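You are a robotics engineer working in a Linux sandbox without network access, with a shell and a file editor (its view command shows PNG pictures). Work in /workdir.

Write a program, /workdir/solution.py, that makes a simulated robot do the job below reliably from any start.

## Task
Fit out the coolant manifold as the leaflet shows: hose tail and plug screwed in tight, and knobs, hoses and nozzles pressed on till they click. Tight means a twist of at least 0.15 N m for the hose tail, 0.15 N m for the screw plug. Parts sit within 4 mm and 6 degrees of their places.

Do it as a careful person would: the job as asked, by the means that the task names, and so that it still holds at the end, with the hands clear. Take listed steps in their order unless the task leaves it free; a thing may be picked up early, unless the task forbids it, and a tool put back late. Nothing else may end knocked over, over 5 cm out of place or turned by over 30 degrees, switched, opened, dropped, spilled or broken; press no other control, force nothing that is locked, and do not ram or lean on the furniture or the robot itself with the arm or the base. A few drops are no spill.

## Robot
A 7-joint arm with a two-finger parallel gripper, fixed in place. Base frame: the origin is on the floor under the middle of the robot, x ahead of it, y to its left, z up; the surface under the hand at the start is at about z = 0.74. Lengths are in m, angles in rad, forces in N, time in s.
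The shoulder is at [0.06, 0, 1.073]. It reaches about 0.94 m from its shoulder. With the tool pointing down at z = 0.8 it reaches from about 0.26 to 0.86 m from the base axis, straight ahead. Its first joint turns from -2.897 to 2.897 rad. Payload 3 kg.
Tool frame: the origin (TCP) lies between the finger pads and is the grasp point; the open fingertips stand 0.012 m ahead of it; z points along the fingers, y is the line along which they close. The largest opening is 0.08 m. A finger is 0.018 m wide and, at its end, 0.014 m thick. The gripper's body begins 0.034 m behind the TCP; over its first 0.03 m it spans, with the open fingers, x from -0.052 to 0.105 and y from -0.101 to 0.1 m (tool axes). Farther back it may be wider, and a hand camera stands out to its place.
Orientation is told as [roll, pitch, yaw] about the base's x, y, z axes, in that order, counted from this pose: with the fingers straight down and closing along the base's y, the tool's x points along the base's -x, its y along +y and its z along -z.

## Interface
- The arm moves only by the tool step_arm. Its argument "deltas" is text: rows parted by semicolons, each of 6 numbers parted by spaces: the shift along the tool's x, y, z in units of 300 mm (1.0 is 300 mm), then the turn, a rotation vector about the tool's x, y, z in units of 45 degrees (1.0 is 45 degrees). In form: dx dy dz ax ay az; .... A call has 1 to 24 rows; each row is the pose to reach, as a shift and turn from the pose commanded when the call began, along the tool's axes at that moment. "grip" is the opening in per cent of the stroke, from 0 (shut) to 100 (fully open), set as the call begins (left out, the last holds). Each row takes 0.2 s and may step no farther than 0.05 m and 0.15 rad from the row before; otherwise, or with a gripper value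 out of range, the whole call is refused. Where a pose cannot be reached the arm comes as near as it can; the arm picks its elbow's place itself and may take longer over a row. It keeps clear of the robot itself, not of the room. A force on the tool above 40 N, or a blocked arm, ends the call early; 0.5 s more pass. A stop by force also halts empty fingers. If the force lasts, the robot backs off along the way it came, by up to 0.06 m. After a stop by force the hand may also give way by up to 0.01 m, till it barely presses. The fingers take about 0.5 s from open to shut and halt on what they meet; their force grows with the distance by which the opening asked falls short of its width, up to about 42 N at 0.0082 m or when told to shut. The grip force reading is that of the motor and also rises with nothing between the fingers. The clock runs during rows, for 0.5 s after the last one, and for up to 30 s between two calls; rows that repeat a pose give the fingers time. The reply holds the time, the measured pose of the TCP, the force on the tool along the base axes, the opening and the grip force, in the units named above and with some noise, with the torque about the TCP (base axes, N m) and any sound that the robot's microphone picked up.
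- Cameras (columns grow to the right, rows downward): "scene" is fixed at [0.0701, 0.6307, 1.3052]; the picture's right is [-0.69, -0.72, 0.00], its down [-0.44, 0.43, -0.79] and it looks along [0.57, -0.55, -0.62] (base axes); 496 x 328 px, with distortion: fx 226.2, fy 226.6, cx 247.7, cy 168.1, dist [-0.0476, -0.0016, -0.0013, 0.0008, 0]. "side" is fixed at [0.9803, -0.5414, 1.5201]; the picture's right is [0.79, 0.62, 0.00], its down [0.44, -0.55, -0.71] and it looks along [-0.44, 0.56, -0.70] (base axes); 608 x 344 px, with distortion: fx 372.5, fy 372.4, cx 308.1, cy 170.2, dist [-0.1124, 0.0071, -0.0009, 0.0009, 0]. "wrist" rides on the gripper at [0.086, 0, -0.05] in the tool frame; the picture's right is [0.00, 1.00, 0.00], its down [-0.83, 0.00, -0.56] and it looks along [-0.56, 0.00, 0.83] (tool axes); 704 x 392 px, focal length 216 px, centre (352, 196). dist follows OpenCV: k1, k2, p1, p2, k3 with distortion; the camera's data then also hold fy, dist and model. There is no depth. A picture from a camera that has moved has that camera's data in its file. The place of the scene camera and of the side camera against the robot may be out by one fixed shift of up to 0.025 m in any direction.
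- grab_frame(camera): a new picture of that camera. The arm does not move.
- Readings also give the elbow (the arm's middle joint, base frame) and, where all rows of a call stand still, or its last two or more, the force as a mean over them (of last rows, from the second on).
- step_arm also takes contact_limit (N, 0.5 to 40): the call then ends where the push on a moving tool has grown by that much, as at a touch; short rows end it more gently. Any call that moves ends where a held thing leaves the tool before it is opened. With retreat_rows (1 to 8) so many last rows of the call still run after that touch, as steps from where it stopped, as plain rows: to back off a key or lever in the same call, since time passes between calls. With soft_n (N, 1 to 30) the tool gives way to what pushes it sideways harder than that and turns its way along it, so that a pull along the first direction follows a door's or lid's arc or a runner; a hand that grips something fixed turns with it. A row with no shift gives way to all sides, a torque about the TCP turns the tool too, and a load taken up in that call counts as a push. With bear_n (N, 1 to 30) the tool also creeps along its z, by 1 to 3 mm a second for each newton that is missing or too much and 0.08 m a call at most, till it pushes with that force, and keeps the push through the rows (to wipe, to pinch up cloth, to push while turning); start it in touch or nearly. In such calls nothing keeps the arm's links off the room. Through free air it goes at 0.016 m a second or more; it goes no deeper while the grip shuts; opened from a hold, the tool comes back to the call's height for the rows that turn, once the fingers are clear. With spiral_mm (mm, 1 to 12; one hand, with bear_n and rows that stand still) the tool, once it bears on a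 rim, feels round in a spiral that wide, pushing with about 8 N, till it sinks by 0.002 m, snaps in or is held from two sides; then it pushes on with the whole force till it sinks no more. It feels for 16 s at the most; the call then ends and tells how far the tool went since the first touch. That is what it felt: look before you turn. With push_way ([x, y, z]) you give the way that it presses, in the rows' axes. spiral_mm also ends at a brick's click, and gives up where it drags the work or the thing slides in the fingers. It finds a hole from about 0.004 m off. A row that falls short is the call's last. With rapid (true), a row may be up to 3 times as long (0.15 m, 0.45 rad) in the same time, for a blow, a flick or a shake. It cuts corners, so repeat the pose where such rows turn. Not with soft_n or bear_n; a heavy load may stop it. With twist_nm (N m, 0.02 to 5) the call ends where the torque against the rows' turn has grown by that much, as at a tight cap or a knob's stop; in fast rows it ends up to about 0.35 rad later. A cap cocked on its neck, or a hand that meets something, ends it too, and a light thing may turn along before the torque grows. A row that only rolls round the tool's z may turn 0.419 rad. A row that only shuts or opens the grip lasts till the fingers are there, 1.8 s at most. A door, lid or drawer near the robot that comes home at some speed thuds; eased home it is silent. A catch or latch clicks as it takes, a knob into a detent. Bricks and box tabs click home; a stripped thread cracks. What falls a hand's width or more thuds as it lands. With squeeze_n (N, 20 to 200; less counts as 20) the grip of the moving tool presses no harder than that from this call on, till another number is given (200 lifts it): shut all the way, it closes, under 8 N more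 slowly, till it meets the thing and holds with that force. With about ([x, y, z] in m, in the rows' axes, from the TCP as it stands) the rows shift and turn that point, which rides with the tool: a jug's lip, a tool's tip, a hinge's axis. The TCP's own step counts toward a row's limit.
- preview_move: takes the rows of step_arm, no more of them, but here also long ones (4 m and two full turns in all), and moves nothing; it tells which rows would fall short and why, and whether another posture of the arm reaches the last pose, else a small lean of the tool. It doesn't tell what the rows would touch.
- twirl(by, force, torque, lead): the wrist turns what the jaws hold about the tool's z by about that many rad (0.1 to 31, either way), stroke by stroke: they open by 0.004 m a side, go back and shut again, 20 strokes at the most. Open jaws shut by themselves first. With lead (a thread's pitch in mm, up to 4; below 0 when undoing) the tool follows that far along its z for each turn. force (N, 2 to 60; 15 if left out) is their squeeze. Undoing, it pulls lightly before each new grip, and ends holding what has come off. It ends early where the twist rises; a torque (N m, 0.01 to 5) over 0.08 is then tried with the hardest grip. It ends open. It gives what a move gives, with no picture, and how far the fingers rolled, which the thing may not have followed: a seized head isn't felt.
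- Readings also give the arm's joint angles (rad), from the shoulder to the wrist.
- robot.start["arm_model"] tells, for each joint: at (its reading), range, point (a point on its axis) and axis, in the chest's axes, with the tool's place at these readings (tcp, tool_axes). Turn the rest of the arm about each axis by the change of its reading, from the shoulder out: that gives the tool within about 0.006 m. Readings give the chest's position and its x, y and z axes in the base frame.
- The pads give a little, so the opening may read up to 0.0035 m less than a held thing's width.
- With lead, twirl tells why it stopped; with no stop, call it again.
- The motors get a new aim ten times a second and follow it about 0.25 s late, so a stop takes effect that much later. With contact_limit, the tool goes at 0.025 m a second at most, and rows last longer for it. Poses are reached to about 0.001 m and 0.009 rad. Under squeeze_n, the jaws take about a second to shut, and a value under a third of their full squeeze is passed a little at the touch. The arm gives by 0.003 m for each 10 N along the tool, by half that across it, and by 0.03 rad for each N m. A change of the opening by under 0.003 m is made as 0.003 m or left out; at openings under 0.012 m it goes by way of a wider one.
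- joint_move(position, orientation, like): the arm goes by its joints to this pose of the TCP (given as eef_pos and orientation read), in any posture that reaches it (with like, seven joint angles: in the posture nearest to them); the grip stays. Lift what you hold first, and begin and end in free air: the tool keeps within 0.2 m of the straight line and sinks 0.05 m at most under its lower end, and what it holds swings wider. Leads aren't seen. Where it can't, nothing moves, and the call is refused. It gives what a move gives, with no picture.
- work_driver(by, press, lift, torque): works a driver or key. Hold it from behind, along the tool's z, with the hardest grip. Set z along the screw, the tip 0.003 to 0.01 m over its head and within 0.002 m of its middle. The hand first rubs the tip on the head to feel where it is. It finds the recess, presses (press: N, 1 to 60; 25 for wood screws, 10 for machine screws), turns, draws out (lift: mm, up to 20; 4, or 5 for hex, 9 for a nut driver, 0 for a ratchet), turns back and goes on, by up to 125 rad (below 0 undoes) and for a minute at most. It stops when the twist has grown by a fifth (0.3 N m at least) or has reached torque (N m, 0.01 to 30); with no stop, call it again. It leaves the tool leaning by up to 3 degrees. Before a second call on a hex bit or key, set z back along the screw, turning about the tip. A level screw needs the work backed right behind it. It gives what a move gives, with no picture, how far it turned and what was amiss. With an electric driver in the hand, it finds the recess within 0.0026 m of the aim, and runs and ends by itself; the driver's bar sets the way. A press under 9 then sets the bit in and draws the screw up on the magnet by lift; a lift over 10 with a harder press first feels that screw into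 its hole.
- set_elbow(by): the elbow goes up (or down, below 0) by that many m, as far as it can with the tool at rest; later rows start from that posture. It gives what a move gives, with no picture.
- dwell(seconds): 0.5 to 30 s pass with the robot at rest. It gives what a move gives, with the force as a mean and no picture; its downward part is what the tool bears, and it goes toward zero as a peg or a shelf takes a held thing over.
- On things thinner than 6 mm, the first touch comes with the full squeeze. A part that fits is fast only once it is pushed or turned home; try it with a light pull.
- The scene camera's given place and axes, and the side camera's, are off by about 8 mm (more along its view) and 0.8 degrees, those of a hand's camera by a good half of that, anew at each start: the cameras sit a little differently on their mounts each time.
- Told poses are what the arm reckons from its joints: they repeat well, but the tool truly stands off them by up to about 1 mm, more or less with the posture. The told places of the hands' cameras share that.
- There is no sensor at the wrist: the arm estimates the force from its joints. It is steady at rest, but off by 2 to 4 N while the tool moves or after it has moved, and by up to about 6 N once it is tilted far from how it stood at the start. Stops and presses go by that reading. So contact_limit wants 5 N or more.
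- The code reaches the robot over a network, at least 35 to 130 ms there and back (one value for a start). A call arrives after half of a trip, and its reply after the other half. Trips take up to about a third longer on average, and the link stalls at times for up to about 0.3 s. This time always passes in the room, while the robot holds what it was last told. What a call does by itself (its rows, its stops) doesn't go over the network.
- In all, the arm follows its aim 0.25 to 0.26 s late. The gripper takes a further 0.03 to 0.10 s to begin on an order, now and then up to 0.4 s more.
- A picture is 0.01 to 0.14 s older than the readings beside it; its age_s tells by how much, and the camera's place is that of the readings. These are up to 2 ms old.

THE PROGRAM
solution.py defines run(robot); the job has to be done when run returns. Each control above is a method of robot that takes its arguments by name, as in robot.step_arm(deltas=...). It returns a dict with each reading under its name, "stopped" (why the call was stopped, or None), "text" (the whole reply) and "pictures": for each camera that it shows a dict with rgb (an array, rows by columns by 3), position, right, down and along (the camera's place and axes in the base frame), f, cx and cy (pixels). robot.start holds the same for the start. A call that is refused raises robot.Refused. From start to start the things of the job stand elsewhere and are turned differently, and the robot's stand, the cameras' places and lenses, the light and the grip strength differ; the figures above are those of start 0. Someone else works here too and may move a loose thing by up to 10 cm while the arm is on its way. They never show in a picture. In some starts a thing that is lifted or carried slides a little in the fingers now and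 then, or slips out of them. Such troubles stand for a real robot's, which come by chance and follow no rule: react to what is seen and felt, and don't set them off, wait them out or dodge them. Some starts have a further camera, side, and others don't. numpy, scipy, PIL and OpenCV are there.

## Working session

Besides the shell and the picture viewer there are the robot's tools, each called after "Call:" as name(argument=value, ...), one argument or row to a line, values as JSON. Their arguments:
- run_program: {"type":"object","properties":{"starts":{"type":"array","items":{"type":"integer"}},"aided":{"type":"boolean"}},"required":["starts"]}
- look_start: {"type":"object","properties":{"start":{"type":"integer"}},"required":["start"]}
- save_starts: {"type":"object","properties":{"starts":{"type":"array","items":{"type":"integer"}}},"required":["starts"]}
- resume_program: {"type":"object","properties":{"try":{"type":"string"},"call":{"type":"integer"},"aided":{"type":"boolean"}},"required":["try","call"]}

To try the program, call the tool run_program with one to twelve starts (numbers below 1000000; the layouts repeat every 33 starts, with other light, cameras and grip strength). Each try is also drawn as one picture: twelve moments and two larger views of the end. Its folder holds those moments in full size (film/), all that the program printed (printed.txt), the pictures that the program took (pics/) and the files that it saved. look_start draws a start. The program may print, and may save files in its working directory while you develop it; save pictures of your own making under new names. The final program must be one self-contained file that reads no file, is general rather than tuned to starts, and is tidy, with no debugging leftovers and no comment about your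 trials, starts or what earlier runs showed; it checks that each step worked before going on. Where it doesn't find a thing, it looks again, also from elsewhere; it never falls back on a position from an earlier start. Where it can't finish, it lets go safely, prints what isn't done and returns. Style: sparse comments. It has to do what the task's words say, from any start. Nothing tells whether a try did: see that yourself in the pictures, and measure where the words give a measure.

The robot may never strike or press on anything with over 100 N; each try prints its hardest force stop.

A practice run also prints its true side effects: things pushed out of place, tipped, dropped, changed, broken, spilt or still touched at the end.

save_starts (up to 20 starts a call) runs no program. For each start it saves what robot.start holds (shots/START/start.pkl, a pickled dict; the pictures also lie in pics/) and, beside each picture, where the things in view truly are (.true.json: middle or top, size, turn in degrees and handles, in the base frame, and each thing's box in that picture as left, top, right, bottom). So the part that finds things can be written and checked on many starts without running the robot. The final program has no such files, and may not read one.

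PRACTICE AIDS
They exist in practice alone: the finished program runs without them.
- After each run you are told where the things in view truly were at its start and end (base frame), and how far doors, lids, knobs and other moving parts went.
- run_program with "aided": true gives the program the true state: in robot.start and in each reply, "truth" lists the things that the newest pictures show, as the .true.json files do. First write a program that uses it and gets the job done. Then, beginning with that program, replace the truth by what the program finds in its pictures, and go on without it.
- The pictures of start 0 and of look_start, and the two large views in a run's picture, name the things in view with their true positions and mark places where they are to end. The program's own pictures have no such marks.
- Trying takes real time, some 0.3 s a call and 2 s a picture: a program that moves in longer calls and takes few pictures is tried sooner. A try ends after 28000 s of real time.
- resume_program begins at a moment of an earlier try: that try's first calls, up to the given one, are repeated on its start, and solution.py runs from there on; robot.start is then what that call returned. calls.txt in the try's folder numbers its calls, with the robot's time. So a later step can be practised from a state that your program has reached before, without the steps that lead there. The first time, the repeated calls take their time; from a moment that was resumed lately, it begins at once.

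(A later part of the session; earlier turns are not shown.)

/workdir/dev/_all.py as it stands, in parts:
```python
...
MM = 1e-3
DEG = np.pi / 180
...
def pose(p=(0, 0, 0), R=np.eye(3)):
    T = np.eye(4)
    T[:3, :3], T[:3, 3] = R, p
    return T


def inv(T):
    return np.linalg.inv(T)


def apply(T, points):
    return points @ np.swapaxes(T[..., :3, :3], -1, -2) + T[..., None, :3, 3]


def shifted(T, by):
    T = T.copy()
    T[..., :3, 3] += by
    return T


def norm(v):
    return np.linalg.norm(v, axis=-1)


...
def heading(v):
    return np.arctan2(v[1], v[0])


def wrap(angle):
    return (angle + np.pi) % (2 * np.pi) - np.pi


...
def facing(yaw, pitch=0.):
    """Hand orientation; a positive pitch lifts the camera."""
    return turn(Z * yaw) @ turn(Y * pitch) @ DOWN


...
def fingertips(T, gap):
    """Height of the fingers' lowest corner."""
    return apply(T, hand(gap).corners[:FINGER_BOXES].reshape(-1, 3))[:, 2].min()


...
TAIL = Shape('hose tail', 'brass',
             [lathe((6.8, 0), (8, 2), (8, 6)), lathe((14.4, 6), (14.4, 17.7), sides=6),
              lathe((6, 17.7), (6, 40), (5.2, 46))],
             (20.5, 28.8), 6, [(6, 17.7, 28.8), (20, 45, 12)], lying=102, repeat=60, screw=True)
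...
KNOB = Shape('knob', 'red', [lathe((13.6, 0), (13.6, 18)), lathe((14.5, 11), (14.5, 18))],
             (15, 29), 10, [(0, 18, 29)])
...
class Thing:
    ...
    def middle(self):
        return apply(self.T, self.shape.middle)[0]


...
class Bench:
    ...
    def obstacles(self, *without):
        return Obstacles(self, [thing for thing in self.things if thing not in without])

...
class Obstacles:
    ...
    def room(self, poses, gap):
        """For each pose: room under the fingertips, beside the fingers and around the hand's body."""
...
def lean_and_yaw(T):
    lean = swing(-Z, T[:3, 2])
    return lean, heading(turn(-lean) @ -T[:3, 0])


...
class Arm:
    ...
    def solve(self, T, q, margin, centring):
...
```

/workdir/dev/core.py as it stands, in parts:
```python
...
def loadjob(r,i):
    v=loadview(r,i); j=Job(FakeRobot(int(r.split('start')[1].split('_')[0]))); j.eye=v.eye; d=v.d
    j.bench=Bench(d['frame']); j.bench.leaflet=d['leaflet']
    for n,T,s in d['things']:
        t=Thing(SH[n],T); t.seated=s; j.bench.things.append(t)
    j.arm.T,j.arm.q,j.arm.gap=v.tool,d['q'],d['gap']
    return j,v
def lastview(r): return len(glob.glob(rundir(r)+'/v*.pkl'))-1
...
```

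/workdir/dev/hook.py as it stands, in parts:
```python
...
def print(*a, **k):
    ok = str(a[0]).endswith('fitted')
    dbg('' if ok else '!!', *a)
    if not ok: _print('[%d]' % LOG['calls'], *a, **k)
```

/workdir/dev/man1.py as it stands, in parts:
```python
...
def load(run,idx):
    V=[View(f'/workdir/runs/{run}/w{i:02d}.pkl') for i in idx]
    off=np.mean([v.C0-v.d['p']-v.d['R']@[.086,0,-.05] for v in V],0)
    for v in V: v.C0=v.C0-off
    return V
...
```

```bash
cd /workdir; cat > dev/l14.py <<'E'
import sys; sys.path.insert(0,'/workdir/dev')
from core import *
LF=pickle.load(open('/workdir/dev/leaflets.pkl','rb'))
j,v=loadjob('008_start14',lastview('008_start14')); b=j.bench; arm=j.arm
F=b.frame; h=heading(F[:3,0])
b.leaflet=F@LF[14]; print(LF[14][:3,3],heading(LF[14][:3,0])/DEG)
th=[t for t in b.things if t.shape is TAIL][0]
print((apply(inv(F),th.middle)[0]/MM).round(), heading((inv(F)@th.T)[:3,2])/DEG)
b.things=[t for t in b.things if not (t.shape is KNOB and norm(t.middle-th.middle)<.1)]
ob=b.obstacles(th)
def posture(T,margin):
    azimuth = heading(T[:3, 3] - arm.pivots[0])
    roll = wrap(lean_and_yaw(T)[1] - azimuth - np.pi / 4) + np.pi / 4
    return arm.solve(T, np.array([azimuth, .9, 0, 1, 0, 1, -roll]), margin, 0)
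c=th.middle.copy(); c[2]=b.table
for yaw in range(140,235,5):
    out=[]
    for pitch in (22,26,30,34,38,42):
        best=None
        for y in (0,-14):
            R=facing(h+yaw*DEG,pitch*DEG)
            T=pose(c+R[:,1]*y*MM*np.sign(R[:,1]@F[:3,1]),R); T=shifted(T,Z*(b.table+.0015-fingertips(T,.08)))
            r=ob.room(T[None],.056+2*abs(y)*MM)[0]/MM
            q=posture(T,.03)
            out.append('%3.0f/%3.0f%s'%(r[1],r[2],' ' if q is not None else 'x'))
        out.append('|')
    print(yaw,''.join(out))
E
python3 dev/l14.py
```

```text
[ 0.1132 -0.0157 -0.032 ] -6.479807996747523
[ 120. -306.  -22.] -102.85757689933644
140  -3/-21x  0/-17x| -3/-20   0/-17 | -4/-22   0/-19 | -4/-21   0/-21 | -4/-21   0/-20 | -5/-20   0/-20 |
145  -3/-21x -2/-16x| -3/-22  -2/-16 | -3/-21  -2/-18 | -3/-22  -2/-19 | -4/-21  -2/-20 | -4/-21  -1/-21 |
150  -0/-21x -2/-15x| -1/-21  -2/-15 | -2/-20  -2/-17 | -3/-20  -2/-17 | -4/-21  -2/-17 | -5/-19  -2/-17 |
155  -0/-21x -2/-14x| -1/-19  -2/-14 | -1/-19  -2/-14 | -1/-21  -2/-14 | -1/-18  -2/-13 | -2/-18  -2/-13 |
160   4/-17x -3/-12x|  3/-18  -3/-12 |  2/-18  -3/-12 |  1/-17  -4/-10 | -0/-14  -5/ -9 | -2/-14  -5/-11 |
165   6/-15x -0/-11x|  5/-15  -1/-11 |  5/-15  -2/ -8 |  3/-11  -2/ -6 |  2/-10  -2/ -6 |  0/-11  -3/-11 |
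170   9/-13x  6/ -9x|  8/-12   5/ -5x|  6/ -9   4/ -3 |  5/ -7   3/ -3 |  4/ -6   1/ -6 |  2/-11   0/-11 |
175  12/ -9x 11/ -3x| 11/ -6x  9/ -4x| 10/ -4x  8/ -1x|  8/ -3x  6/ -1x|  7/ -6x  5/ -6x|  5/-11x  3/-11x|
180  16/ -3x 16/ -1x| 15/ -4x 15/ -1x| 14/ -1x 14/ -0x| 12/ -1x 12/ -1x| 10/ -6x 10/ -6x|  8/-11x  8/-11x|
185  13/ -1x 13/ -0x| 11/  1x 11/  1x| 10/  4x 10/  4x|  8/ -1x  8/ -1x|  7/ -6x  7/ -6x|  5/-11x  5/-11x|
190   9/  4x  9/  4x|  8/  7x  8/  7x|  6/  4x  6/  4x|  5/ -1x  5/ -1x|  3/ -6x  3/ -6x|  2/-11x  2/-11x|
195   6/ 10x  6/ 10x|  5/  8x  5/  8x|  4/  4x  4/  4x|  3/ -1x  3/ -1x|  2/ -6x  2/ -6x|  1/-11x  1/-11x|
200   3/ 12x  3/ 12x|  2/  8x  2/  8x|  1/  4x  1/  4x|  1/ -1x  1/ -1x|  1/ -6x  1/ -6x| -1/-11x -1/-11x|
205   1/ 12x  1/ 12x|  1/  8x  1/  8x| -0/  4x -0/  4x| -1/ -1x -1/ -1x| -2/ -6x -2/ -6x| -3/-11x -3/-11x|
210  -2/ 12x -2/ 12x| -3/  8x -3/  8x| -4/  4x -4/  4x| -4/ -1x -4/ -1x| -4/ -6x -4/ -6x| -4/-11x -4/-11x|
215  -2/ 12x -2/ 12x| -2/  8x -2/  8x| -3/  4x -3/  4x| -4/ -1x -4/ -1x| -5/ -6x -5/ -6x| -5/-11x -5/-11x|
220  -2/ 12x -2/ 12x| -2/  8x -2/  8x| -3/  4x -3/  4x| -3/ -1x -3/ -1x| -4/ -6x -4/ -6x| -5/-11x -5/-11x|
225  -3/  9x -3/ 12x| -3/  8x -3/  8x| -4/  4x -4/  4x| -4/ -1x -4/ -1x| -4/ -6x -4/ -6x| -4/-11x -4/-11x|
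230  -2/  6x -2/ 12x| -2/  8x -2/  8x| -2/  4x -2/  4x| -3/ -1x -3/ -1x| -3/ -6x -3/ -6x| -3/-11x -3/-11x|
```

Call:
run_program(
  starts=[35,36,39,40],
  aided=true,
)

```text
start 35: the program ran to its end; ended at 1405 s after 715 calls; force stops 0; side effects: none; picture: runs/016_start35/film.png
truly, at the start (base frame, m): hose tail middle [0.78, -0.142, 0.751], turned -97.0 degrees; screw plug middle [0.573, -0.192, 0.749], turned 149.0 degrees; tap knob middle [0.659, -0.146, 0.773], turned -83.0 degrees; tap knob middle [0.683, -0.24, 0.773], turned -78.0 degrees; tap knob middle [0.631, -0.265, 0.773], turned -90.0 degrees; short hose middle [0.705, 0.335, 0.8], turned -90.0 degrees; medium hose middle [0.705, 0.465, 0.82], turned -90.0 degrees; long hose middle [0.705, 0.4, 0.84], turned -90.0 degrees; round nozzle middle [0.657, 0.339, 0.787], turned -84.0 degrees; flat nozzle middle [0.631, 0.4, 0.789], turned -90.0 degrees; bent nozzle middle [0.631, 0.458, 0.786], turned -90.0 degrees
truly, at the end (base frame, m): hose tail middle [0.658, 0.212, 0.789], turned 151.0 degrees; screw plug middle [0.658, -0.012, 0.775], turned -136.0 degrees; tap knob middle [0.637, 0.155, 0.789], turned -35.0 degrees; tap knob middle [0.637, 0.045, 0.789], turned -34.0 degrees; tap knob middle [0.637, 0.1, 0.789], turned -149.0 degrees; short hose middle [0.678, 0.155, 0.816], turned -180.0 degrees; medium hose middle [0.678, 0.1, 0.836], turned -148.0 degrees; long hose middle [0.678, 0.045, 0.856], turned -100.0 degrees; round nozzle middle [0.678, 0.155, 0.863], turned 6.0 degrees; flat nozzle middle [0.678, 0.1, 0.906], turned -90.0 degrees; bent nozzle middle [0.678, 0.038, 0.942], turned -90.0 degrees
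[715] real 1059 s, 715 calls, 110 views, left 0

start 36: the program ran to its end; ended at 1516 s after 749 calls; force stops 0; side effects: none; picture: runs/016_start36/film.png
truly, at the start (base frame, m): hose tail middle [0.82, 0.074, 0.751], turned -150.0 degrees; screw plug middle [0.511, 0.328, 0.749], turned 178.0 degrees; tap knob middle [0.775, 0.302, 0.773], turned -48.0 degrees; tap knob middle [0.781, 0.207, 0.773], turned -67.0 degrees; tap knob middle [0.828, 0.179, 0.773], turned -49.0 degrees; short hose middle [0.439, 0.63, 0.8], turned -45.0 degrees; medium hose middle [0.347, 0.722, 0.82], turned -45.0 degrees; long hose middle [0.393, 0.676, 0.84], turned -45.0 degrees; round nozzle middle [0.386, 0.577, 0.787], turned -45.0 degrees; flat nozzle middle [0.34, 0.623, 0.789], turned -45.0 degrees; bent nozzle middle [0.299, 0.664, 0.786], turned -45.0 degrees
truly, at the end (base frame, m): hose tail middle [0.492, 0.509, 0.789], turned 102.0 degrees; screw plug middle [0.651, 0.351, 0.775], turned -47.0 degrees; tap knob middle [0.556, 0.415, 0.789], turned -64.0 degrees; tap knob middle [0.518, 0.454, 0.789], turned -52.0 degrees; tap knob middle [0.595, 0.376, 0.789], turned 10.0 degrees; short hose middle [0.547, 0.483, 0.816], turned -135.0 degrees; medium hose middle [0.585, 0.444, 0.836], turned -103.0 degrees; long hose middle [0.624, 0.405, 0.856], turned 0.0 degrees; round nozzle middle [0.547, 0.483, 0.863], turned 90.0 degrees; flat nozzle middle [0.586, 0.444, 0.905], turned -44.0 degrees; bent nozzle middle [0.629, 0.4, 0.942], turned -45.0 degrees; leaflet middle [0.703, 0.596, 0.873], turned -54.0 degrees
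[749] real 1119 s, 749 calls, 113 views, left 0

start 39: the program ran to its end; ended at 1503 s after 750 calls; force stops 0; side effects: none; picture: runs/016_start39/film.png
truly, at the start (base frame, m): hose tail middle [0.464, 0.463, 0.751], turned 27.0 degrees; screw plug middle [0.621, 0.339, 0.749], turned 111.0 degrees; tap knob middle [0.753, 0.371, 0.773], turned -30.0 degrees; tap knob middle [0.718, 0.321, 0.773], turned -44.0 degrees; tap knob middle [0.783, 0.309, 0.773], turned -45.0 degrees; short hose middle [0.404, 0.736, 0.8], turned -45.0 degrees; medium hose middle [0.312, 0.828, 0.82], turned -45.0 degrees; long hose middle [0.358, 0.782, 0.84], turned -45.0 degrees; round nozzle middle [0.351, 0.683, 0.787], turned -45.0 degrees; flat nozzle middle [0.305, 0.729, 0.789], turned -45.0 degrees; bent nozzle middle [0.264, 0.77, 0.786], turned -45.0 degrees
truly, at the end (base frame, m): hose tail middle [0.457, 0.615, 0.789], turned 164.0 degrees; screw plug middle [0.615, 0.457, 0.775], turned -133.0 degrees; tap knob middle [0.521, 0.521, 0.789], turned 46.0 degrees; tap knob middle [0.482, 0.56, 0.789], turned 16.0 degrees; tap knob middle [0.56, 0.482, 0.789], turned 15.0 degrees; short hose middle [0.511, 0.589, 0.816], turned -136.0 degrees; medium hose middle [0.55, 0.55, 0.836], turned -134.0 degrees; long hose middle [0.589, 0.511, 0.856], turned -45.0 degrees; round nozzle middle [0.511, 0.589, 0.864], turned 91.0 degrees; flat nozzle middle [0.55, 0.55, 0.905], turned -45.0 degrees; bent nozzle middle [0.594, 0.506, 0.942], turned -44.0 degrees
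[750] real 1145 s, 750 calls, 114 views, left 0

start 40: the program ran to its end; ended at 1468 s after 736 calls; force stops 0; side effects: none; picture: runs/016_start40/film.png
truly, at the start (base frame, m): hose tail middle [0.855, 0.16, 0.751], turned 83.0 degrees; screw plug middle [0.716, 0.423, 0.749], turned 171.0 degrees; tap knob middle [0.698, 0.296, 0.773], turned -48.0 degrees; tap knob middle [0.747, 0.252, 0.773], turned -29.0 degrees; tap knob middle [0.786, 0.211, 0.773], turned -54.0 degrees; short hose middle [0.403, 0.665, 0.8], turned -45.0 degrees; medium hose middle [0.311, 0.757, 0.82], turned -45.0 degrees; long hose middle [0.357, 0.711, 0.84], turned -45.0 degrees; round nozzle middle [0.363, 0.634, 0.787], turned -63.0 degrees; flat nozzle middle [0.304, 0.658, 0.789], turned -45.0 degrees; bent nozzle middle [0.263, 0.699, 0.786], turned -45.0 degrees
truly, at the end (base frame, m): hose tail middle [0.457, 0.544, 0.789], turned 97.0 degrees; screw plug middle [0.615, 0.386, 0.775], turned 141.0 degrees; tap knob middle [0.521, 0.45, 0.789], turned -63.0 degrees; tap knob middle [0.482, 0.489, 0.789], turned 15.0 degrees; tap knob middle [0.56, 0.412, 0.789], turned 95.0 degrees; short hose middle [0.511, 0.518, 0.816], turned -135.0 degrees; medium hose middle [0.55, 0.479, 0.836], turned -102.0 degrees; long hose middle [0.589, 0.441, 0.856], turned 0.0 degrees; round nozzle middle [0.511, 0.518, 0.863], turned 12.0 degrees; flat nozzle middle [0.55, 0.479, 0.905], turned -45.0 degrees; bent nozzle middle [0.594, 0.436, 0.943], turned -44.0 degrees
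[736] real 1099 s, 736 calls, 111 views, left 0
```

```bash
cd /workdir; for r in runs/016_*; do echo == $r; grep -E "twirl \[|!!|~ twirl" $r/log.txt | sed -E 's/yaw.*rolled/r/; s/ T \[.*//; s/~ twirl.*the twist.*/STOP/; s/twirl \[[-0-9. ]+ ([0-9.]+) *\]/z\1/' | tr -s ' ' | tr '\n' ' '; echo; done
```

```text
== runs/016_start35
[161] z0.7885 r 10.001 strokes 5 [163] z0.7851 r 10.001 strokes 5 [165] STOP [165] z0.786 r 4.573 strokes 4 [167] STOP [167] z0.7861 r 0.0 strokes 2 [212] z0.7901 r 10.001 strokes 5 [214] z0.7873 r 10.001 strokes 5 [216] STOP [216] z0.7885 r 4.747 strokes 5 [218] STOP [218] z0.7872 r 0.017 strokes 2 [715] !! real 1059 s, 715 calls, 110 views, left 0 
== runs/016_start36
[168] z0.7889 r 10.001 strokes 5 [170] z0.7872 r 10.001 strokes 5 [172] STOP [172] z0.7881 r 5.655 strokes 5 [174] STOP [174] z0.7869 r 0.017 strokes 2 [219] z0.7904 r 10.001 strokes 4 [221] z0.7898 r 10.001 strokes 5 [223] STOP [223] z0.7886 r 4.643 strokes 5 [225] STOP [225] z0.7886 r 0.0 strokes 2 [749] !! real 1119 s, 749 calls, 113 views, left 0 
== runs/016_start39
[168] z0.7885 r 10.001 strokes 5 [170] z0.7848 r 10.001 strokes 5 [172] STOP [172] z0.7858 r 5.48 strokes 5 [174] STOP [174] z0.7849 r 0.0 strokes 2 [220] z0.789 r 10.001 strokes 5 [222] z0.7862 r 10.001 strokes 5 [224] STOP [224] z0.7862 r 4.573 strokes 4 [226] STOP [226] z0.7851 r 0.017 strokes 2 [750] !! real 1145 s, 750 calls, 114 views, left 0 
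== runs/016_start40
[169] z0.7889 r 10.001 strokes 5 [171] z0.7869 r 10.001 strokes 5 [173] STOP [173] z0.7871 r 4.294 strokes 4 [175] STOP [175] z0.7857 r 0.017 strokes 2 [220] z0.7922 r 10.001 strokes 4 [222] z0.788 r 10.001 strokes 5 [224] STOP [224] z0.7899 r 5.009 strokes 4 [226] STOP [226] z0.7881 r 0.0 strokes 2 [736] !! real 1099 s, 736 calls, 111 views, left 0 
```

Call:
run_program(
  starts=[74,109,143,177,214,248,282,316],
  aided=true,
)

```text
start 74: the program ran to its end; ended at 2883 s after 1333 calls; force stops 0; side effects: none; picture: runs/017_start74/film.png
truly, at the start (base frame, m): hose tail middle [0.733, 0.365, 0.751], turned 143.0 degrees; screw plug middle [0.656, 0.273, 0.749], turned 155.0 degrees; tap knob middle [0.769, 0.262, 0.773], turned -58.0 degrees; tap knob middle [0.815, 0.233, 0.773], turned -31.0 degrees; tap knob middle [0.792, 0.181, 0.773], turned -52.0 degrees; short hose middle [0.439, 0.63, 0.8], turned -45.0 degrees; medium hose middle [0.347, 0.722, 0.82], turned -45.0 degrees; long hose middle [0.393, 0.676, 0.84], turned -45.0 degrees; round nozzle middle [0.393, 0.605, 0.787], turned -43.0 degrees; flat nozzle middle [0.34, 0.623, 0.789], turned -45.0 degrees; bent nozzle middle [0.299, 0.664, 0.786], turned -45.0 degrees
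truly, at the end (base frame, m): hose tail middle [0.492, 0.509, 0.789], turned 164.0 degrees; screw plug middle [0.651, 0.351, 0.775], turned 173.0 degrees; tap knob middle [0.518, 0.454, 0.789], turned -12.0 degrees; tap knob middle [0.557, 0.415, 0.789], turned -17.0 degrees; tap knob middle [0.595, 0.376, 0.789], turned 23.0 degrees; short hose middle [0.547, 0.483, 0.816], turned -135.0 degrees; medium hose middle [0.586, 0.444, 0.836], turned -102.0 degrees; long hose middle [0.624, 0.405, 0.856], turned 12.0 degrees; round nozzle middle [0.547, 0.483, 0.863], turned -28.0 degrees; flat nozzle middle [0.361, 0.359, 0.749], turned -45.0 degrees; bent nozzle middle [0.299, 0.664, 0.786], turned -45.0 degrees
[240] something has been moved
[580] the long hose has slid in the fingers
[658] something has been moved
solution.py:1696: RuntimeWarning: invalid value encountered in arcsin
  def heldtxt(h): return 'foot %s axis %s' % ((h[:3, 3] / MM).round(1), (np.arcsin(h[:2, 2]) / DEG).round(1))
[1333] real 2894 s, 1333 calls, 203 views, left 2

start 109: the program ran to its end; ended at 3176 s after 1430 calls; force stops 0; side effects: none; picture: runs/017_start109/film.png
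truly, at the start (base frame, m): hose tail middle [0.583, -0.162, 0.751], turned -144.0 degrees; screw plug middle [0.687, -0.282, 0.749], turned 63.0 degrees; tap knob middle [0.655, -0.341, 0.773], turned -91.0 degrees; tap knob middle [0.645, -0.409, 0.773], turned -89.0 degrees; tap knob middle [0.647, -0.459, 0.773], turned -86.0 degrees; short hose middle [0.705, 0.135, 0.8], turned -90.0 degrees; medium hose middle [0.705, 0.265, 0.82], turned -90.0 degrees; long hose middle [0.705, 0.2, 0.84], turned -90.0 degrees; round nozzle middle [0.646, 0.148, 0.787], turned -96.0 degrees; flat nozzle middle [0.631, 0.2, 0.789], turned -90.0 degrees; bent nozzle middle [0.631, 0.258, 0.786], turned -90.0 degrees
truly, at the end (base frame, m): hose tail middle [0.658, 0.012, 0.789], turned -30.0 degrees; screw plug middle [0.658, -0.212, 0.775], turned 138.0 degrees; tap knob middle [0.637, -0.045, 0.789], turned -61.0 degrees; tap knob middle [0.637, -0.155, 0.789], turned -59.0 degrees; tap knob middle [0.637, -0.1, 0.789], turned 64.0 degrees; short hose middle [0.678, -0.045, 0.816], turned 180.0 degrees; medium hose middle [0.678, -0.1, 0.836], turned -147.0 degrees; long hose middle [0.678, -0.155, 0.856], turned 81.0 degrees; round nozzle middle [0.678, -0.045, 0.863], turned -96.0 degrees; flat nozzle middle [0.501, 0.048, 0.749], turned 89.0 degrees; bent nozzle middle [0.631, 0.258, 0.786], turned -90.0 degrees
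[90] the arm was stopped: stopped in row 4: the held thing left the tool; the commanded pose is now the measured one
[125] the arm was stopped: stopped in row 5: the held thing left the tool; the commanded pose is now the measured one
[620] the long hose has slid in the fingers
[774] something has been moved
[904] the arm was stopped: stopped in row 17: the held thing left the tool; the commanded pose is now the measured one
solution.py:1696: RuntimeWarning: invalid value encountered in arcsin
  def heldtxt(h): return 'foot %s axis %s' % ((h[:3, 3] / MM).round(1), (np.arcsin(h[:2, 2]) / DEG).round(1))
[1430] real 3311 s, 1430 calls, 239 views, left 2

start 143: the program ran to its end; ended at 1625 s after 782 calls; force stops 0; side effects: none; picture: runs/017_start143/film.png
truly, at the start (base frame, m): hose tail middle [0.531, 0.37, 0.751], turned 4.0 degrees; screw plug middle [0.762, 0.4, 0.749], turned 76.0 degrees; tap knob middle [0.679, 0.324, 0.773], turned -42.0 degrees; tap knob middle [0.75, 0.287, 0.773], turned -39.0 degrees; tap knob middle [0.739, 0.223, 0.773], turned -45.0 degrees; short hose middle [0.368, 0.7, 0.8], turned -45.0 degrees; medium hose middle [0.276, 0.792, 0.82], turned -45.0 degrees; long hose middle [0.322, 0.746, 0.84], turned -45.0 degrees; round nozzle middle [0.325, 0.672, 0.787], turned -53.0 degrees; flat nozzle middle [0.269, 0.693, 0.789], turned -45.0 degrees; bent nozzle middle [0.228, 0.734, 0.786], turned -45.0 degrees
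truly, at the end (base frame, m): hose tail middle [0.422, 0.58, 0.789], turned 103.0 degrees; screw plug middle [0.58, 0.421, 0.775], turned 80.0 degrees; tap knob middle [0.447, 0.525, 0.789], turned -57.0 degrees; tap knob middle [0.525, 0.447, 0.789], turned -24.0 degrees; tap knob middle [0.486, 0.486, 0.789], turned -75.0 degrees; short hose middle [0.476, 0.554, 0.816], turned -136.0 degrees; medium hose middle [0.515, 0.515, 0.836], turned -105.0 degrees; long hose middle [0.554, 0.476, 0.856], turned 0.0 degrees; round nozzle middle [0.476, 0.554, 0.863], turned 23.0 degrees; flat nozzle middle [0.515, 0.515, 0.905], turned -45.0 degrees; bent nozzle middle [0.559, 0.471, 0.942], turned -44.0 degrees
[513] there is no free way
[782] real 1187 s, 782 calls, 116 views, left 0

start 177: the program ran to its end; ended at 1604 s after 785 calls; force stops 0; side effects: none; picture: runs/017_start177/film.png
truly, at the start (base frame, m): hose tail middle [0.776, -0.303, 0.751], turned 24.0 degrees; screw plug middle [0.744, -0.18, 0.749], turned -27.0 degrees; tap knob middle [0.688, -0.273, 0.773], turned -84.0 degrees; tap knob middle [0.639, -0.273, 0.773], turned -86.0 degrees; tap knob middle [0.7, -0.35, 0.773], turned -100.0 degrees; short hose middle [0.705, 0.235, 0.8], turned -90.0 degrees; medium hose middle [0.705, 0.365, 0.82], turned -90.0 degrees; long hose middle [0.705, 0.3, 0.84], turned -90.0 degrees; round nozzle middle [0.631, 0.235, 0.787], turned -90.0 degrees; flat nozzle middle [0.631, 0.3, 0.789], turned -90.0 degrees; bent nozzle middle [0.631, 0.358, 0.786], turned -90.0 degrees
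truly, at the end (base frame, m): hose tail middle [0.658, 0.112, 0.789], turned -125.0 degrees; screw plug middle [0.658, -0.112, 0.775], turned -2.0 degrees; tap knob middle [0.637, 0.0, 0.789], turned 6.0 degrees; tap knob middle [0.637, 0.055, 0.789], turned -131.0 degrees; tap knob middle [0.637, -0.055, 0.789], turned -9.0 degrees; short hose middle [0.678, 0.055, 0.816], turned -180.0 degrees; medium hose middle [0.678, 0.0, 0.836], turned -148.0 degrees; long hose middle [0.678, -0.055, 0.856], turned -90.0 degrees; round nozzle middle [0.678, 0.055, 0.863], turned 45.0 degrees; flat nozzle middle [0.678, 0.0, 0.905], turned -90.0 degrees; bent nozzle middle [0.678, -0.062, 0.942], turned -90.0 degrees
[94] the arm was stopped: stopped in row 4: the held thing left the tool; the commanded pose is now the measured one
[131] the arm was stopped: stopped in row 10: the held thing left the tool; the commanded pose is now the measured one
[785] real 1197 s, 785 calls, 136 views, left 0

start 214: the program ran to its end; ended at 1853 s after 947 calls; force stops 0; side effects: none; picture: runs/017_start214/film.png
truly, at the start (base frame, m): hose tail middle [0.75, 0.361, 0.751], turned 144.0 degrees; screw plug middle [0.708, 0.114, 0.749], turned -90.0 degrees; tap knob middle [0.805, 0.256, 0.773], turned -41.0 degrees; tap knob middle [0.862, 0.207, 0.773], turned -48.0 degrees; tap knob middle [0.844, 0.153, 0.773], turned -50.0 degrees; short hose middle [0.474, 0.594, 0.8], turned -45.0 degrees; medium hose middle [0.382, 0.686, 0.82], turned -45.0 degrees; long hose middle [0.428, 0.64, 0.84], turned -45.0 degrees; round nozzle middle [0.443, 0.567, 0.787], turned -48.0 degrees; flat nozzle middle [0.375, 0.587, 0.789], turned -45.0 degrees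; bent nozzle middle [0.334, 0.628, 0.786], turned -45.0 degrees
truly, at the end (base frame, m): hose tail middle [0.528, 0.474, 0.789], turned -33.0 degrees; screw plug middle [0.686, 0.315, 0.775], turned 27.0 degrees; tap knob middle [0.553, 0.418, 0.789], turned -80.0 degrees; tap knob middle [0.631, 0.341, 0.789], turned -153.0 degrees; tap knob middle [0.592, 0.38, 0.789], turned -79.0 degrees; short hose middle [0.582, 0.447, 0.816], turned -101.0 degrees; medium hose middle [0.621, 0.409, 0.836], turned -101.0 degrees; long hose middle [0.66, 0.37, 0.856], turned 0.0 degrees; round nozzle middle [0.582, 0.448, 0.863], turned 58.0 degrees; flat nozzle middle [0.621, 0.408, 0.905], turned -45.0 degrees; bent nozzle middle [0.665, 0.365, 0.942], turned -44.0 degrees
[135] the arm was stopped: stopped in row 9: the held thing left the tool; the commanded pose is now the measured one
[259] the hose tail has slid in the fingers
[947] real 1401 s, 947 calls, 145 views, left 0

start 248: the program ran to its end; ended at 1442 s after 715 calls; force stops 0; side effects: none; picture: runs/017_start248/film.png
truly, at the start (base frame, m): hose tail middle [0.714, -0.2, 0.751], turned 108.0 degrees; screw plug middle [0.627, -0.509, 0.749], turned 68.0 degrees; tap knob middle [0.654, -0.3, 0.773], turned -66.0 degrees; tap knob middle [0.672, -0.362, 0.773], turned -106.0 degrees; tap knob middle [0.631, -0.415, 0.773], turned -90.0 degrees; short hose middle [0.705, 0.185, 0.8], turned -90.0 degrees; medium hose middle [0.705, 0.315, 0.82], turned -90.0 degrees; long hose middle [0.705, 0.25, 0.84], turned -90.0 degrees; round nozzle middle [0.66, 0.19, 0.787], turned -103.0 degrees; flat nozzle middle [0.631, 0.25, 0.789], turned -90.0 degrees; bent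 nozzle middle [0.631, 0.308, 0.786], turned -90.0 degrees
truly, at the end (base frame, m): hose tail middle [0.658, 0.062, 0.789], turned -59.0 degrees; screw plug middle [0.658, -0.162, 0.775], turned 128.0 degrees; tap knob middle [0.637, 0.005, 0.789], turned -80.0 degrees; tap knob middle [0.637, -0.105, 0.789], turned -150.0 degrees; tap knob middle [0.637, -0.05, 0.789], turned -45.0 degrees; short hose middle [0.678, 0.005, 0.816], turned -180.0 degrees; medium hose middle [0.678, -0.05, 0.836], turned -147.0 degrees; long hose middle [0.678, -0.105, 0.856], turned -90.0 degrees; round nozzle middle [0.678, 0.005, 0.863], turned -13.0 degrees; flat nozzle middle [0.678, -0.05, 0.906], turned -90.0 degrees; bent nozzle middle [0.678, -0.112, 0.942], turned -89.0 degrees
[715] real 1043 s, 715 calls, 110 views, left 0

start 282: the program ran to its end; ended at 1467 s after 721 calls; force stops 0; side effects: none; picture: runs/017_start282/film.png
truly, at the start (base frame, m): hose tail middle [0.745, 0.138, 0.751], turned 54.0 degrees; screw plug middle [0.562, 0.299, 0.749], turned 171.0 degrees; tap knob middle [0.723, 0.338, 0.773], turned -29.0 degrees; tap knob middle [0.678, 0.283, 0.773], turned -46.0 degrees; tap knob middle [0.782, 0.277, 0.773], turned -66.0 degrees; short hose middle [0.368, 0.7, 0.8], turned -45.0 degrees; medium hose middle [0.276, 0.792, 0.82], turned -45.0 degrees; long hose middle [0.322, 0.746, 0.84], turned -45.0 degrees; round nozzle middle [0.313, 0.667, 0.787], turned -42.0 degrees; flat nozzle middle [0.269, 0.693, 0.789], turned -45.0 degrees; bent nozzle middle [0.228, 0.734, 0.786], turned -45.0 degrees
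truly, at the end (base frame, m): hose tail middle [0.422, 0.58, 0.789], turned 103.0 degrees; screw plug middle [0.58, 0.421, 0.775], turned -68.0 degrees; tap knob middle [0.486, 0.486, 0.789], turned 2.0 degrees; tap knob middle [0.447, 0.525, 0.789], turned -1.0 degrees; tap knob middle [0.525, 0.447, 0.789], turned -8.0 degrees; short hose middle [0.476, 0.554, 0.816], turned -135.0 degrees; medium hose middle [0.515, 0.515, 0.836], turned -101.0 degrees; long hose middle [0.554, 0.476, 0.856], turned 0.0 degrees; round nozzle middle [0.476, 0.554, 0.863], turned -11.0 degrees; flat nozzle middle [0.515, 0.515, 0.905], turned -45.0 degrees; bent nozzle middle [0.559, 0.471, 0.942], turned -45.0 degrees; leaflet middle [0.72, 0.563, 0.873], turned -45.0 degrees
[298] something has been moved
[721] real 1067 s, 721 calls, 117 views, left 0

start 316: the program ran to its end; ended at 2324 s after 1253 calls; force stops 0; side effects: none; picture: runs/017_start316/film.png
truly, at the start (base frame, m): hose tail middle [0.61, -0.215, 0.751], turned 19.0 degrees; screw plug middle [0.762, -0.374, 0.749], turned 69.0 degrees; tap knob middle [0.705, -0.316, 0.773], turned -102.0 degrees; tap knob middle [0.691, -0.38, 0.773], turned -90.0 degrees; tap knob middle [0.643, -0.402, 0.773], turned -86.0 degrees; short hose middle [0.705, 0.185, 0.8], turned -90.0 degrees; medium hose middle [0.705, 0.315, 0.82], turned -90.0 degrees; long hose middle [0.705, 0.25, 0.84], turned -90.0 degrees; round nozzle middle [0.649, 0.197, 0.787], turned -91.0 degrees; flat nozzle middle [0.631, 0.25, 0.789], turned -90.0 degrees; bent nozzle middle [0.631, 0.308, 0.786], turned -90.0 degrees
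truly, at the end (base frame, m): hose tail middle [0.658, 0.062, 0.789], turned -120.0 degrees; screw plug middle [0.658, -0.162, 0.775], turned 150.0 degrees; tap knob middle [0.637, 0.005, 0.789], turned -81.0 degrees; tap knob middle [0.637, -0.105, 0.789], turned -60.0 degrees; tap knob middle [0.637, -0.05, 0.789], turned -56.0 degrees; short hose middle [0.678, 0.005, 0.816], turned -180.0 degrees; medium hose middle [0.678, -0.05, 0.836], turned -148.0 degrees; long hose middle [0.678, -0.105, 0.856], turned -90.0 degrees; round nozzle middle [0.678, 0.005, 0.863], turned 103.0 degrees; flat nozzle middle [0.678, -0.049, 0.906], turned -90.0 degrees; bent nozzle middle [0.501, 0.051, 0.75], turned -23.0 degrees
[683] the arm was stopped: stopped in row 11: the held thing left the tool; the commanded pose is now the measured one
[1253] real 1759 s, 1253 calls, 188 views, left 1
```

```bash
cd /workdir; awk -F'[][]' '$2>=555 && $2<=860' runs/017_start74/log.txt | grep -v feel | cut -c1-175 | head -70
```

```text
[556] sits True 0.92 off [-0.1 -0.3 -0.5] medium hose at [0.5861 0.444  0.8349] tilt 0.3 head -60 | err [ 0.1  0.  -1.1] tilt 0 yaw -102.0
[556]  medium hose fitted
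[560] locate long hose at [0.3933 0.6756 0.8398] tilt 0.0 head -0 | err [ 0.3 -0.4 -0.2] tilt 0 yaw -45.0 v [91, 92]
[560] pick [0.3933 0.6756 0.8918] yaw -0 pitch -0 roll 0 w 23.8 open 36.8 foot [ -0.   0. 128.] axis [-0.  0.] merit 34 
[576]   inhand v94 [  3 117] foot [  3.2  -0.8 137.8] axis [-1.1  0.3] gap 15.1  err [-0.6  0.5 20.3] tilt 0 yaw -46.0
[580]   inhand v95 [ 7 96] foot [  6.6  -0.5 137.6] axis [-2.6  0.2] gap 15.1  err [-1.  -1.7 20.1] tilt 1 yaw -1.0
[580] !! the long hose has slid in the fingers
[580] RECOVER [0.6255 0.4056 0.9488] yaw 45 pitch -1 roll 0 gap 15.1 stale False
[582]   inhand v96 [  4 101] foot [  9.3  -0.2 137.3] axis [-3.9  0.1] gap 15.1  err [-2.1 -1.8 20.6] tilt 1 yaw -1.0
[582] put_down pitch -5.0
[584]   inhand v97 [149 216] foot [  8.9  -0.2 137.6] axis [-3.9  0.1] gap 15.1  err [-2.3 -3.7 19.7] tilt 5 yaw 11.0
[590]   released long hose at [0.4385 0.2244 0.8154] tilt 0.0 head 57 | err [-1.5 -4.6 -5.6] tilt 5 yaw 11.0 cpu 1
[596] locate long hose at [0.4436 0.2325 0.8154] tilt 0.0 head 0 | err [ 0.6 -0.5 -0.6] tilt 0 yaw 11.0 v [98, 99]
[596] pick [0.4436 0.2325 0.8674] yaw 75 pitch 0 roll -0 w 23.8 open 36.8 foot [ -0.  -0. 128.] axis [-0. -0.] merit 34 
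[612]   inhand v101 [242 298] foot [ -0.    0.3 127.6] axis [ 0. -0.] gap 22.3  err [-0.2 -0.2  0.4] tilt 0 yaw 11.0
[616]   inhand v102 [240 298] foot [  0.2   0.3 127.5] axis [ 0. -0.] gap 22.3  err [-0.  -1.4 -0.4] tilt 0 yaw 11.0
[643]    ~ step_arm t 1314.0 snap None
[654] sits True 0.90 off [-0.1 -0.2  0.5] long hose at [0.6249 0.405  0.8559] tilt 0.3 head 0 | err [ 0.9  0.  -0.1] tilt 0 yaw 12.0
[654]  long hose fitted
[658] !! something has been moved
[658] RECOVER [0.3938 0.6055 0.8846] yaw 45 pitch -0 roll 0 gap 80.0 stale True
[678] leaflet [ 0.1434 -0.0518] -4.5
[678] found 3 of 3 cpu 2.3 views 115 missing []
[683] locate round nozzle at [0.3935 0.605  0.786 ] tilt 0.0 head 0 | err [ 0.5  0.  -1. ] tilt 0 yaw -43.0 v [116, 117]
[683] pick [0.3935 0.605  0.7785] yaw 90 pitch -0 roll -0 w 23.4 open 36.4 foot [-0. -0. 15.] axis [-0. -0.] merit 33 
[699]   inhand v119 [151 174] foot [ 0.6  0.2 14.5] axis [-0.  0.] gap 22.6  err [-0.4 -0.3  0.7] tilt 0 yaw -43.0
[702]   inhand v120 [154 173] foot [ 0.7  0.2 14.6] axis [-0.  0.] gap 22.6  err [ 0.6 -0.5  0.7] tilt 0 yaw -28.0
[725]    ~ step_arm t 1461.9 snap None
[735] sits True 0.90 off [ 0.4 -0.3 -0. ] round nozzle at [0.5474 0.483  0.8625] tilt 0.4 head 15 | err [ 0.4 -0.  -0.5] tilt 0 yaw -28.0
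[735]  round nozzle fitted
[739] locate flat nozzle at [0.299  0.5217 0.7493] tilt 102.1 head 86 | err [ 0.  -0.3  0.3] tilt 102 yaw -4.0 v [123, 124]
[739] pick [0.2978 0.5041 0.7591] yaw 86 pitch 2 roll 0 w 23.6 open 36.6 foot [6.4 0.  4.9] axis [-80.   0.] merit 107 
[747]   inhand v126 [ 93 114] foot [6.6 0.  4.4] axis [-80.   0.] gap 22.9  err [-0.  -0.5  0.6] tilt 102 yaw -4.0
[747] put_down pitch -10.0
[749]   inhand v127 [ 94 115] foot [7.2 0.  3.9] axis [-80.   0.] gap 22.9  err [-1.1 -0.9  0.4] tilt 89 yaw -27.0
[764]   released flat nozzle at [0.2249 0.4376 0.7512] tilt 90.0 head 62 | err [ -1.1   0.6 -24.8] tilt 89 yaw -27.0 cpu 29
[769] locate flat nozzle at [0.2262 0.438  0.7492] tilt 101.8 head 59 | err [0.2 0.  0.2] tilt 102 yaw -31.0 v [128, 129]
[769] pick [0.2171 0.4229 0.759 ] yaw 59 pitch 2 roll 0 w 23.6 open 36.6 foot [ 6.4 -0.   4.9] axis [-80.  -0.] merit 107 
[785]   inhand v131 [108 113] foot [5.4 0.  4.8] axis [-80.  -0.] gap 22.9  err [-0.1  0.6 -1.2] tilt 102 yaw -31.0
[785] put_down pitch -10.0
[787]   inhand v132 [106 111] foot [5.8 0.2 4.4] axis [-80.  -0.] gap 22.9  err [-0.5  0.3  0.2] tilt 91 yaw -27.0
[807]   released flat nozzle at [0.23   0.4393 0.7512] tilt 90.0 head 63 | err [  5.    3.3 -25.8] tilt 91 yaw -27.0 cpu 27
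[812] locate flat nozzle at [0.2316 0.4402 0.7494] tilt 102.1 head 60 | err [0.6 0.2 0.4] tilt 102 yaw -30.0 v [133, 134]
[812] pick [0.2234 0.4259 0.7591] yaw 60 pitch 12 roll -0 w 23.6 open 36.6 foot [ 6.5 -0.   6. ] axis [nan -0.] merit 107 
[828]   inhand v136 [106 128] foot [6.8 0.  6.1] axis [nan  0.] gap 22.9  err [ 0.  -0.2  0.3] tilt 102 yaw -29.0
[828] put_down pitch 0.0
[830]   inhand v137 [110 127] foot [6.7 0.1 6.1] axis [-90.   0.] gap 22.9  err [-0.1 -0.  -0.4] tilt 90 yaw -26.0
[849]   released flat nozzle at [0.233  0.4397 0.7512] tilt 90.0 head 63 | err [  8.    2.7 -25.8] tilt 90 yaw -26.0 cpu 35
[854] locate flat nozzle at [0.2311 0.4396 0.7493] tilt 101.7 head 67 | err [ 0.1 -0.4  0.3] tilt 102 yaw -23.0 v [138, 139]
[854] pick [0.2245 0.4238 0.759 ] yaw 67 pitch 7 roll -0 w 23.6 open 36.6 foot [6.5 0.  5.4] axis [-85.   0.] merit 107 
```

```bash
cd /workdir; awk -F'[][]' '$2>=655 && $2<=900' runs/017_start316/log.txt | grep -v feel | cut -c1-175 | head -48
```

```text
[662] sits True 0.99 off [ 0.4 -0.2  1.5] flat nozzle at [ 0.6787 -0.049   0.907 ] tilt 3.7 head -0 | err [0.7 0.  1. ] tilt 4 yaw -90.0
[662]  flat nozzle fitted
[666] locate bent nozzle at [0.631  0.3073 0.7866] tilt 0.0 head -0 | err [-0.  -0.7  0.6] tilt 0 yaw -90.0 v [100, 101]
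[666] pick [0.631  0.3144 0.7802] yaw 60 pitch 0 roll -0 w 23.6 open 36.6 foot [-0. -0. 15.] axis [-0. -0.] merit 34 
[681]   inhand v103 [191 244] foot [-0.1 -0.  14.4] axis [0. 0.] gap 23.2  err [ 0.9 -0.9  1.2] tilt 0 yaw -90.0
[683]    ~ step_arm t 1380.0 thud stopped in row 11: the held thing left the tool; the commanded pose is now the measured one
[683] !! the arm was stopped: stopped in row 11: the held thing left the tool; the commanded pose is now the measured one
[683] RECOVER [0.5749 0.0952 0.928 ] yaw 60 pitch -0 roll 0 gap 0.0 stale False
[705] leaflet [0.1895 0.0825] 8.0
[705] found 1 of 1 cpu 1.0 views 112 missing []
[709] locate bent nozzle at [0.4798 0.0337 0.7512] tilt 102.6 head 94 | err [ 0.8 -1.3  1.2] tilt 103 yaw 5.0 v [113, 114]
[709] pick [0.4737 0.0189 0.7604] yaw 94 pitch 3 roll 0 w 23.6 open 36.6 foot [ 6.4 -0.   4.9] axis [-80.   0.] merit 107 
[721]   inhand v116 [118 118] foot [6.1 0.  5.8] axis [-80.  -0.] gap 23.2  err [-0.  -1.4  0.5] tilt 103 yaw 4.0
[721] put_down pitch -10.0
[723]   inhand v117 [114 120] foot [6.3 0.  5.5] axis [-80.   0.] gap 23.2  err [-0.3 -1.1  0.8] tilt 90 yaw -25.0
[739]   released bent nozzle at [0.4981 0.0499 0.7523] tilt 90.0 head 65 | err [  0.1  -1.1 -24.7] tilt 90 yaw -25.0 cpu 2
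[744] locate bent nozzle at [0.5004 0.0498 0.751 ] tilt 103.1 head 67 | err [ 0.4 -1.2  1. ] tilt 103 yaw -23.0 v [118, 119]
[744] pick [0.4883 0.0394 0.7603] yaw 67 pitch 3 roll 0 w 23.6 open 36.6 foot [ 6.4 -0.   4.9] axis [-80.  -0.] merit 107 
[760]   inhand v121 [113 118] foot [6.  0.  4.7] axis [-80.   0.] gap 23.2  err [ 0.1 -1.7  1.1] tilt 103 yaw -23.0
[760] put_down pitch -10.0
[762]   inhand v122 [109 119] foot [6.1 0.  4.5] axis [-80.   0.] gap 23.2  err [-0.1 -2.2  1. ] tilt 90 yaw -25.0
[778]   released bent nozzle at [0.4982 0.0494 0.7523] tilt 90.0 head 66 | err [ -0.8  -1.6 -24.7] tilt 90 yaw -25.0 cpu 2
[784] locate bent nozzle at [0.4988 0.0488 0.7509] tilt 102.8 head 67 | err [-0.2 -1.2  0.9] tilt 103 yaw -23.0 v [123, 124]
[784] pick [0.4866 0.0385 0.7602] yaw 67 pitch 3 roll -0 w 23.6 open 36.6 foot [ 6.4 -0.   4.9] axis [-80.   0.] merit 107 
[800]   inhand v126 [112 120] foot [6.4 0.  4.8] axis [-80.   0.] gap 23.2  err [ 0.5 -2.4  1.4] tilt 103 yaw -22.0
[800] put_down pitch -10.0
[802]   inhand v127 [112 120] foot [6.5 0.  4.6] axis [-80.   0.] gap 23.2  err [ 0.3 -2.4  1.3] tilt 91 yaw -24.0
[817]   released bent nozzle at [0.499  0.0496 0.7523] tilt 90.0 head 65 | err [  1.   -2.4 -23.7] tilt 91 yaw -24.0 cpu 2
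[822] locate bent nozzle at [0.5017 0.0506 0.7509] tilt 102.5 head 69 | err [-0.3 -1.4  0.9] tilt 103 yaw -21.0 v [128, 129]
[822] pick [0.4899 0.0398 0.7602] yaw 69 pitch 3 roll -0 w 23.6 open 36.6 foot [6.4 0.  4.9] axis [-80.  -0.] merit 107 
[838]   inhand v131 [116 119] foot [6.  0.1 4.6] axis [-80.  -0.] gap 23.2  err [ 0.5 -0.6  0.6] tilt 103 yaw -22.0
[838] put_down pitch -10.0
[840]   inhand v132 [113 119] foot [6.1 0.  4.3] axis [-80.   0.] gap 23.2  err [ 0.6 -1.   0.2] tilt 91 yaw -25.0
[856]   released bent nozzle at [0.498  0.0493 0.7522] tilt 90.0 head 66 | err [ -0.   -0.7 -25.8] tilt 91 yaw -25.0 cpu 2
[861] locate bent nozzle at [0.5    0.0486 0.751 ] tilt 102.6 head 67 | err [ 0.  -1.4  1. ] tilt 103 yaw -23.0 v [133, 134]
[861] pick [0.4879 0.0382 0.7601] yaw 67 pitch 3 roll -0 w 23.6 open 36.6 foot [6.4 0.  4.9] axis [-80.   0.] merit 107 
[873]   inhand v136 [114 118] foot [5.3 0.1 5. ] axis [-80.  -0.] gap 23.2  err [ 0.2 -0.6  1. ] tilt 103 yaw -23.0
[873] put_down pitch -10.0
[875]   inhand v137 [104 117] foot [5.1 0.  5. ] axis [-80.  -0.] gap 23.2  err [ 0.5 -1.3  0.5] tilt 91 yaw -25.0
[889]   released bent nozzle at [0.4986 0.0494 0.7524] tilt 90.0 head 66 | err [  0.6  -1.6 -24.6] tilt 91 yaw -25.0 cpu 3
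[895] locate bent nozzle at [0.5013 0.0501 0.7514] tilt 102.4 head 67 | err [ 0.3 -0.9  1.4] tilt 103 yaw -23.0 v [138, 139]
[895] pick [0.4891 0.0398 0.7606] yaw 67 pitch 2 roll 0 w 23.6 open 36.6 foot [ 6.4 -0.   4.9] axis [-80.  -0.] merit 107 
```

```bash
cd /workdir; f(){ awk -F'[][]' -v a=$2 -v b=$3 '$2>=a && $2<=b' runs/017_start$1/log.txt | grep -vE "leaflet|twirl|!! the arm" | sed -E 's/stopped in row ([0-9]+): the held.*/LEFT \1/; s/ +/ /g' | cut -c1-150; echo; }; f 316 625 662; f 109 85 135; f 109 605 640; f 214 250 275; f 143 500 520
```

```text
[625] inhand v96 [ 98 174] foot [-0. 0. 38.1] axis [0. 0.] gap 8.0 err [ 0.7 -0.4 0.8] tilt 0 yaw -90.0
[628] inhand v97 [123 178] foot [ 0.4 0.4 37.9] axis [-0. 0.] gap 8.0 err [-0.1 -0.8 1.2] tilt 0 yaw -90.0
[646] feel 9 n=12 -0.4,0.9,6.4:-1,2,7 -0.5,1.1,6.2:-0,1,8 -0.2,0.7,5.9:-2,2,11
[651] ~ step_arm t 1323.3 snap None
[651] feel 35 n=5 -0.0,1.1,6.6:-2,2,18 0.2,0.8,6.3:-2,2,20 -0.5,0.7,3.1:-1,1,18
[662] sits True 0.99 off [ 0.4 -0.2 1.5] flat nozzle at [ 0.6787 -0.049 0.907 ] tilt 3.7 head -0 | err [0.7 0. 1. ] tilt 4 yaw -90.0
[662] flat nozzle fitted

[89] inhand v28 [110 170] foot [-0.3 -0. 20.5] axis [-0. 0.] gap 28.0 err [ 1.1 -0.3 0. ] tilt 0 yaw -104.0
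[90] ~ step_arm t 179.1 None LEFT 4
[90] RECOVER [ 0.4606 -0.1999 0.8398] yaw -14 pitch 0 roll 0 gap 0.0 stale False
[110] found 11 of 11 cpu 7.2 views 37 missing []
[114] locate hose tail at [ 0.4732 -0.2491 0.7515] tilt 100.5 head -80 | err [ 0.2 -0.1 0.5] tilt 102 yaw 171.0 v [38, 39]
[114] pick [ 0.4754 -0.2619 0.7575] yaw 100 pitch -25 roll 0 w 12.0 open 25.0 foot [-31.4 -0. 16.9] axis [75. -0.] merit 149 
[125] ~ step_arm t 256.9 None LEFT 5
[125] RECOVER [ 0.475 -0.2615 0.7871] yaw 100 pitch -25 roll 0 gap 0.0 stale False

[616] inhand v112 [ 4 125] foot [ 4. 1.1 137.6] axis [-1.9 -0.4] gap 15.0 err [-0.9 0.5 20.1] tilt 0 yaw -90.0
[620] inhand v113 [ 71 172] foot [ 8.4 1.2 137. ] axis [-3.9 -0.4] gap 15.0 err [-3. 0.7 20.5] tilt 2 yaw -90.0
[620] !! the long hose has slid in the fingers
[620] RECOVER [ 0.678 -0.1554 0.9497] yaw -0 pitch -2 roll -1 gap 15.0 stale False
[622] inhand v114 [128 199] foot [ 8.1 1.1 137. ] axis [-3.9 -0.4] gap 15.0 err [-2.7 -0.3 20.5] tilt 2 yaw -90.0
[622] put_down pitch -5.0
[624] inhand v115 [15 73] foot [ 8.1 1.1 137. ] axis [-3.9 -0.4] gap 14.0 err [-31.6 1.7 15.6] tilt 28 yaw -75.0
[632] feel 4.5 n=7 0.2,-0.1,3.9:-0,-1,4 0.0,-0.4,0.7:1,0,2 0.1,0.0,-2.6:-1,-1,1
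[640] ~ step_arm t 1385.0 None LEFT 3
[640] feel 4.5 n=8 0.0,-0.1,3.7:1,-1,2 -0.1,0.0,2.8:1,-0,2 -0.2,0.0,0.9:1,1,3

[254] inhand v56 [ 67 158] foot [-0.1 0. 19.7] axis [ 0. -0.] gap 24.4 err [0.2 0.5 1.2] tilt 0 yaw -167.0
[259] inhand v57 [ 31 138] foot [-0.7 0. 22.9] axis [ 4.6 -0.1] gap 23.9 err [ 1.3 -1. 1.3] tilt 1 yaw 15.0
[259] !! the hose tail has slid in the fingers
[259] RECOVER [0.5275 0.4738 0.8123] yaw 135 pitch -0 roll 0 gap 23.9 stale False
[261] inhand v58 [ 37 139] foot [-2.2 0. 22.7] axis [ 9.2 -0. ] gap 23.9 err [ 1.9 -1.5 1. ] tilt 1 yaw 15.0
[261] put_down pitch 10.0
[263] inhand v59 [ 33 134] foot [-3.7 0.2 24.9] axis [13.5 0.1] gap 23.9 err [-0.2 -2.2 -1.1] tilt 9 yaw -45.0
[272] feel 4.5 n=8 -0.1,0.4,0.7:-1,-0,2 0.2,0.1,-2.1:-1,0,2 -0.1,-0.1,-4.7:-0,-0,0

[507] sits True 0.97 off [-0.1 -0.3 0.4] short hose at [0.4759 0.5537 0.8161] tilt 0.6 head -90 | err [-0.1 -0.3 0.1] tilt 0 yaw -136.0
[507] short hose fitted
[512] locate medium hose at [0.2761 0.7927 0.8197] tilt 0.0 head 0 | err [ 0.1 0.7 -0.3] tilt 0 yaw -45.0 v [76, 77]
[512] pick [0.2761 0.7927 0.8517] yaw 105 pitch -6 roll 0 w 23.8 open 36.8 foot [ 9.2 -0. 87.5] axis [-6. 0.] merit 27 
[513] !! there is no free way
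[513] RECOVER [0.2567 0.7735 0.948 ] yaw 45 pitch -12 roll -0 gap 36.4 stale False
[519] locate long hose at [0.3223 0.747 0.8401] tilt 0.0 head -0 | err [0.3 1. 0.1] tilt 0 yaw -45.0 v [78, 79]
[519] pick [0.3223 0.747 0.8921] yaw -0 pitch 0 roll 0 w 23.8 open 36.8 foot [ -0. 0. 128.] axis [-0. 0.] merit 34 
```

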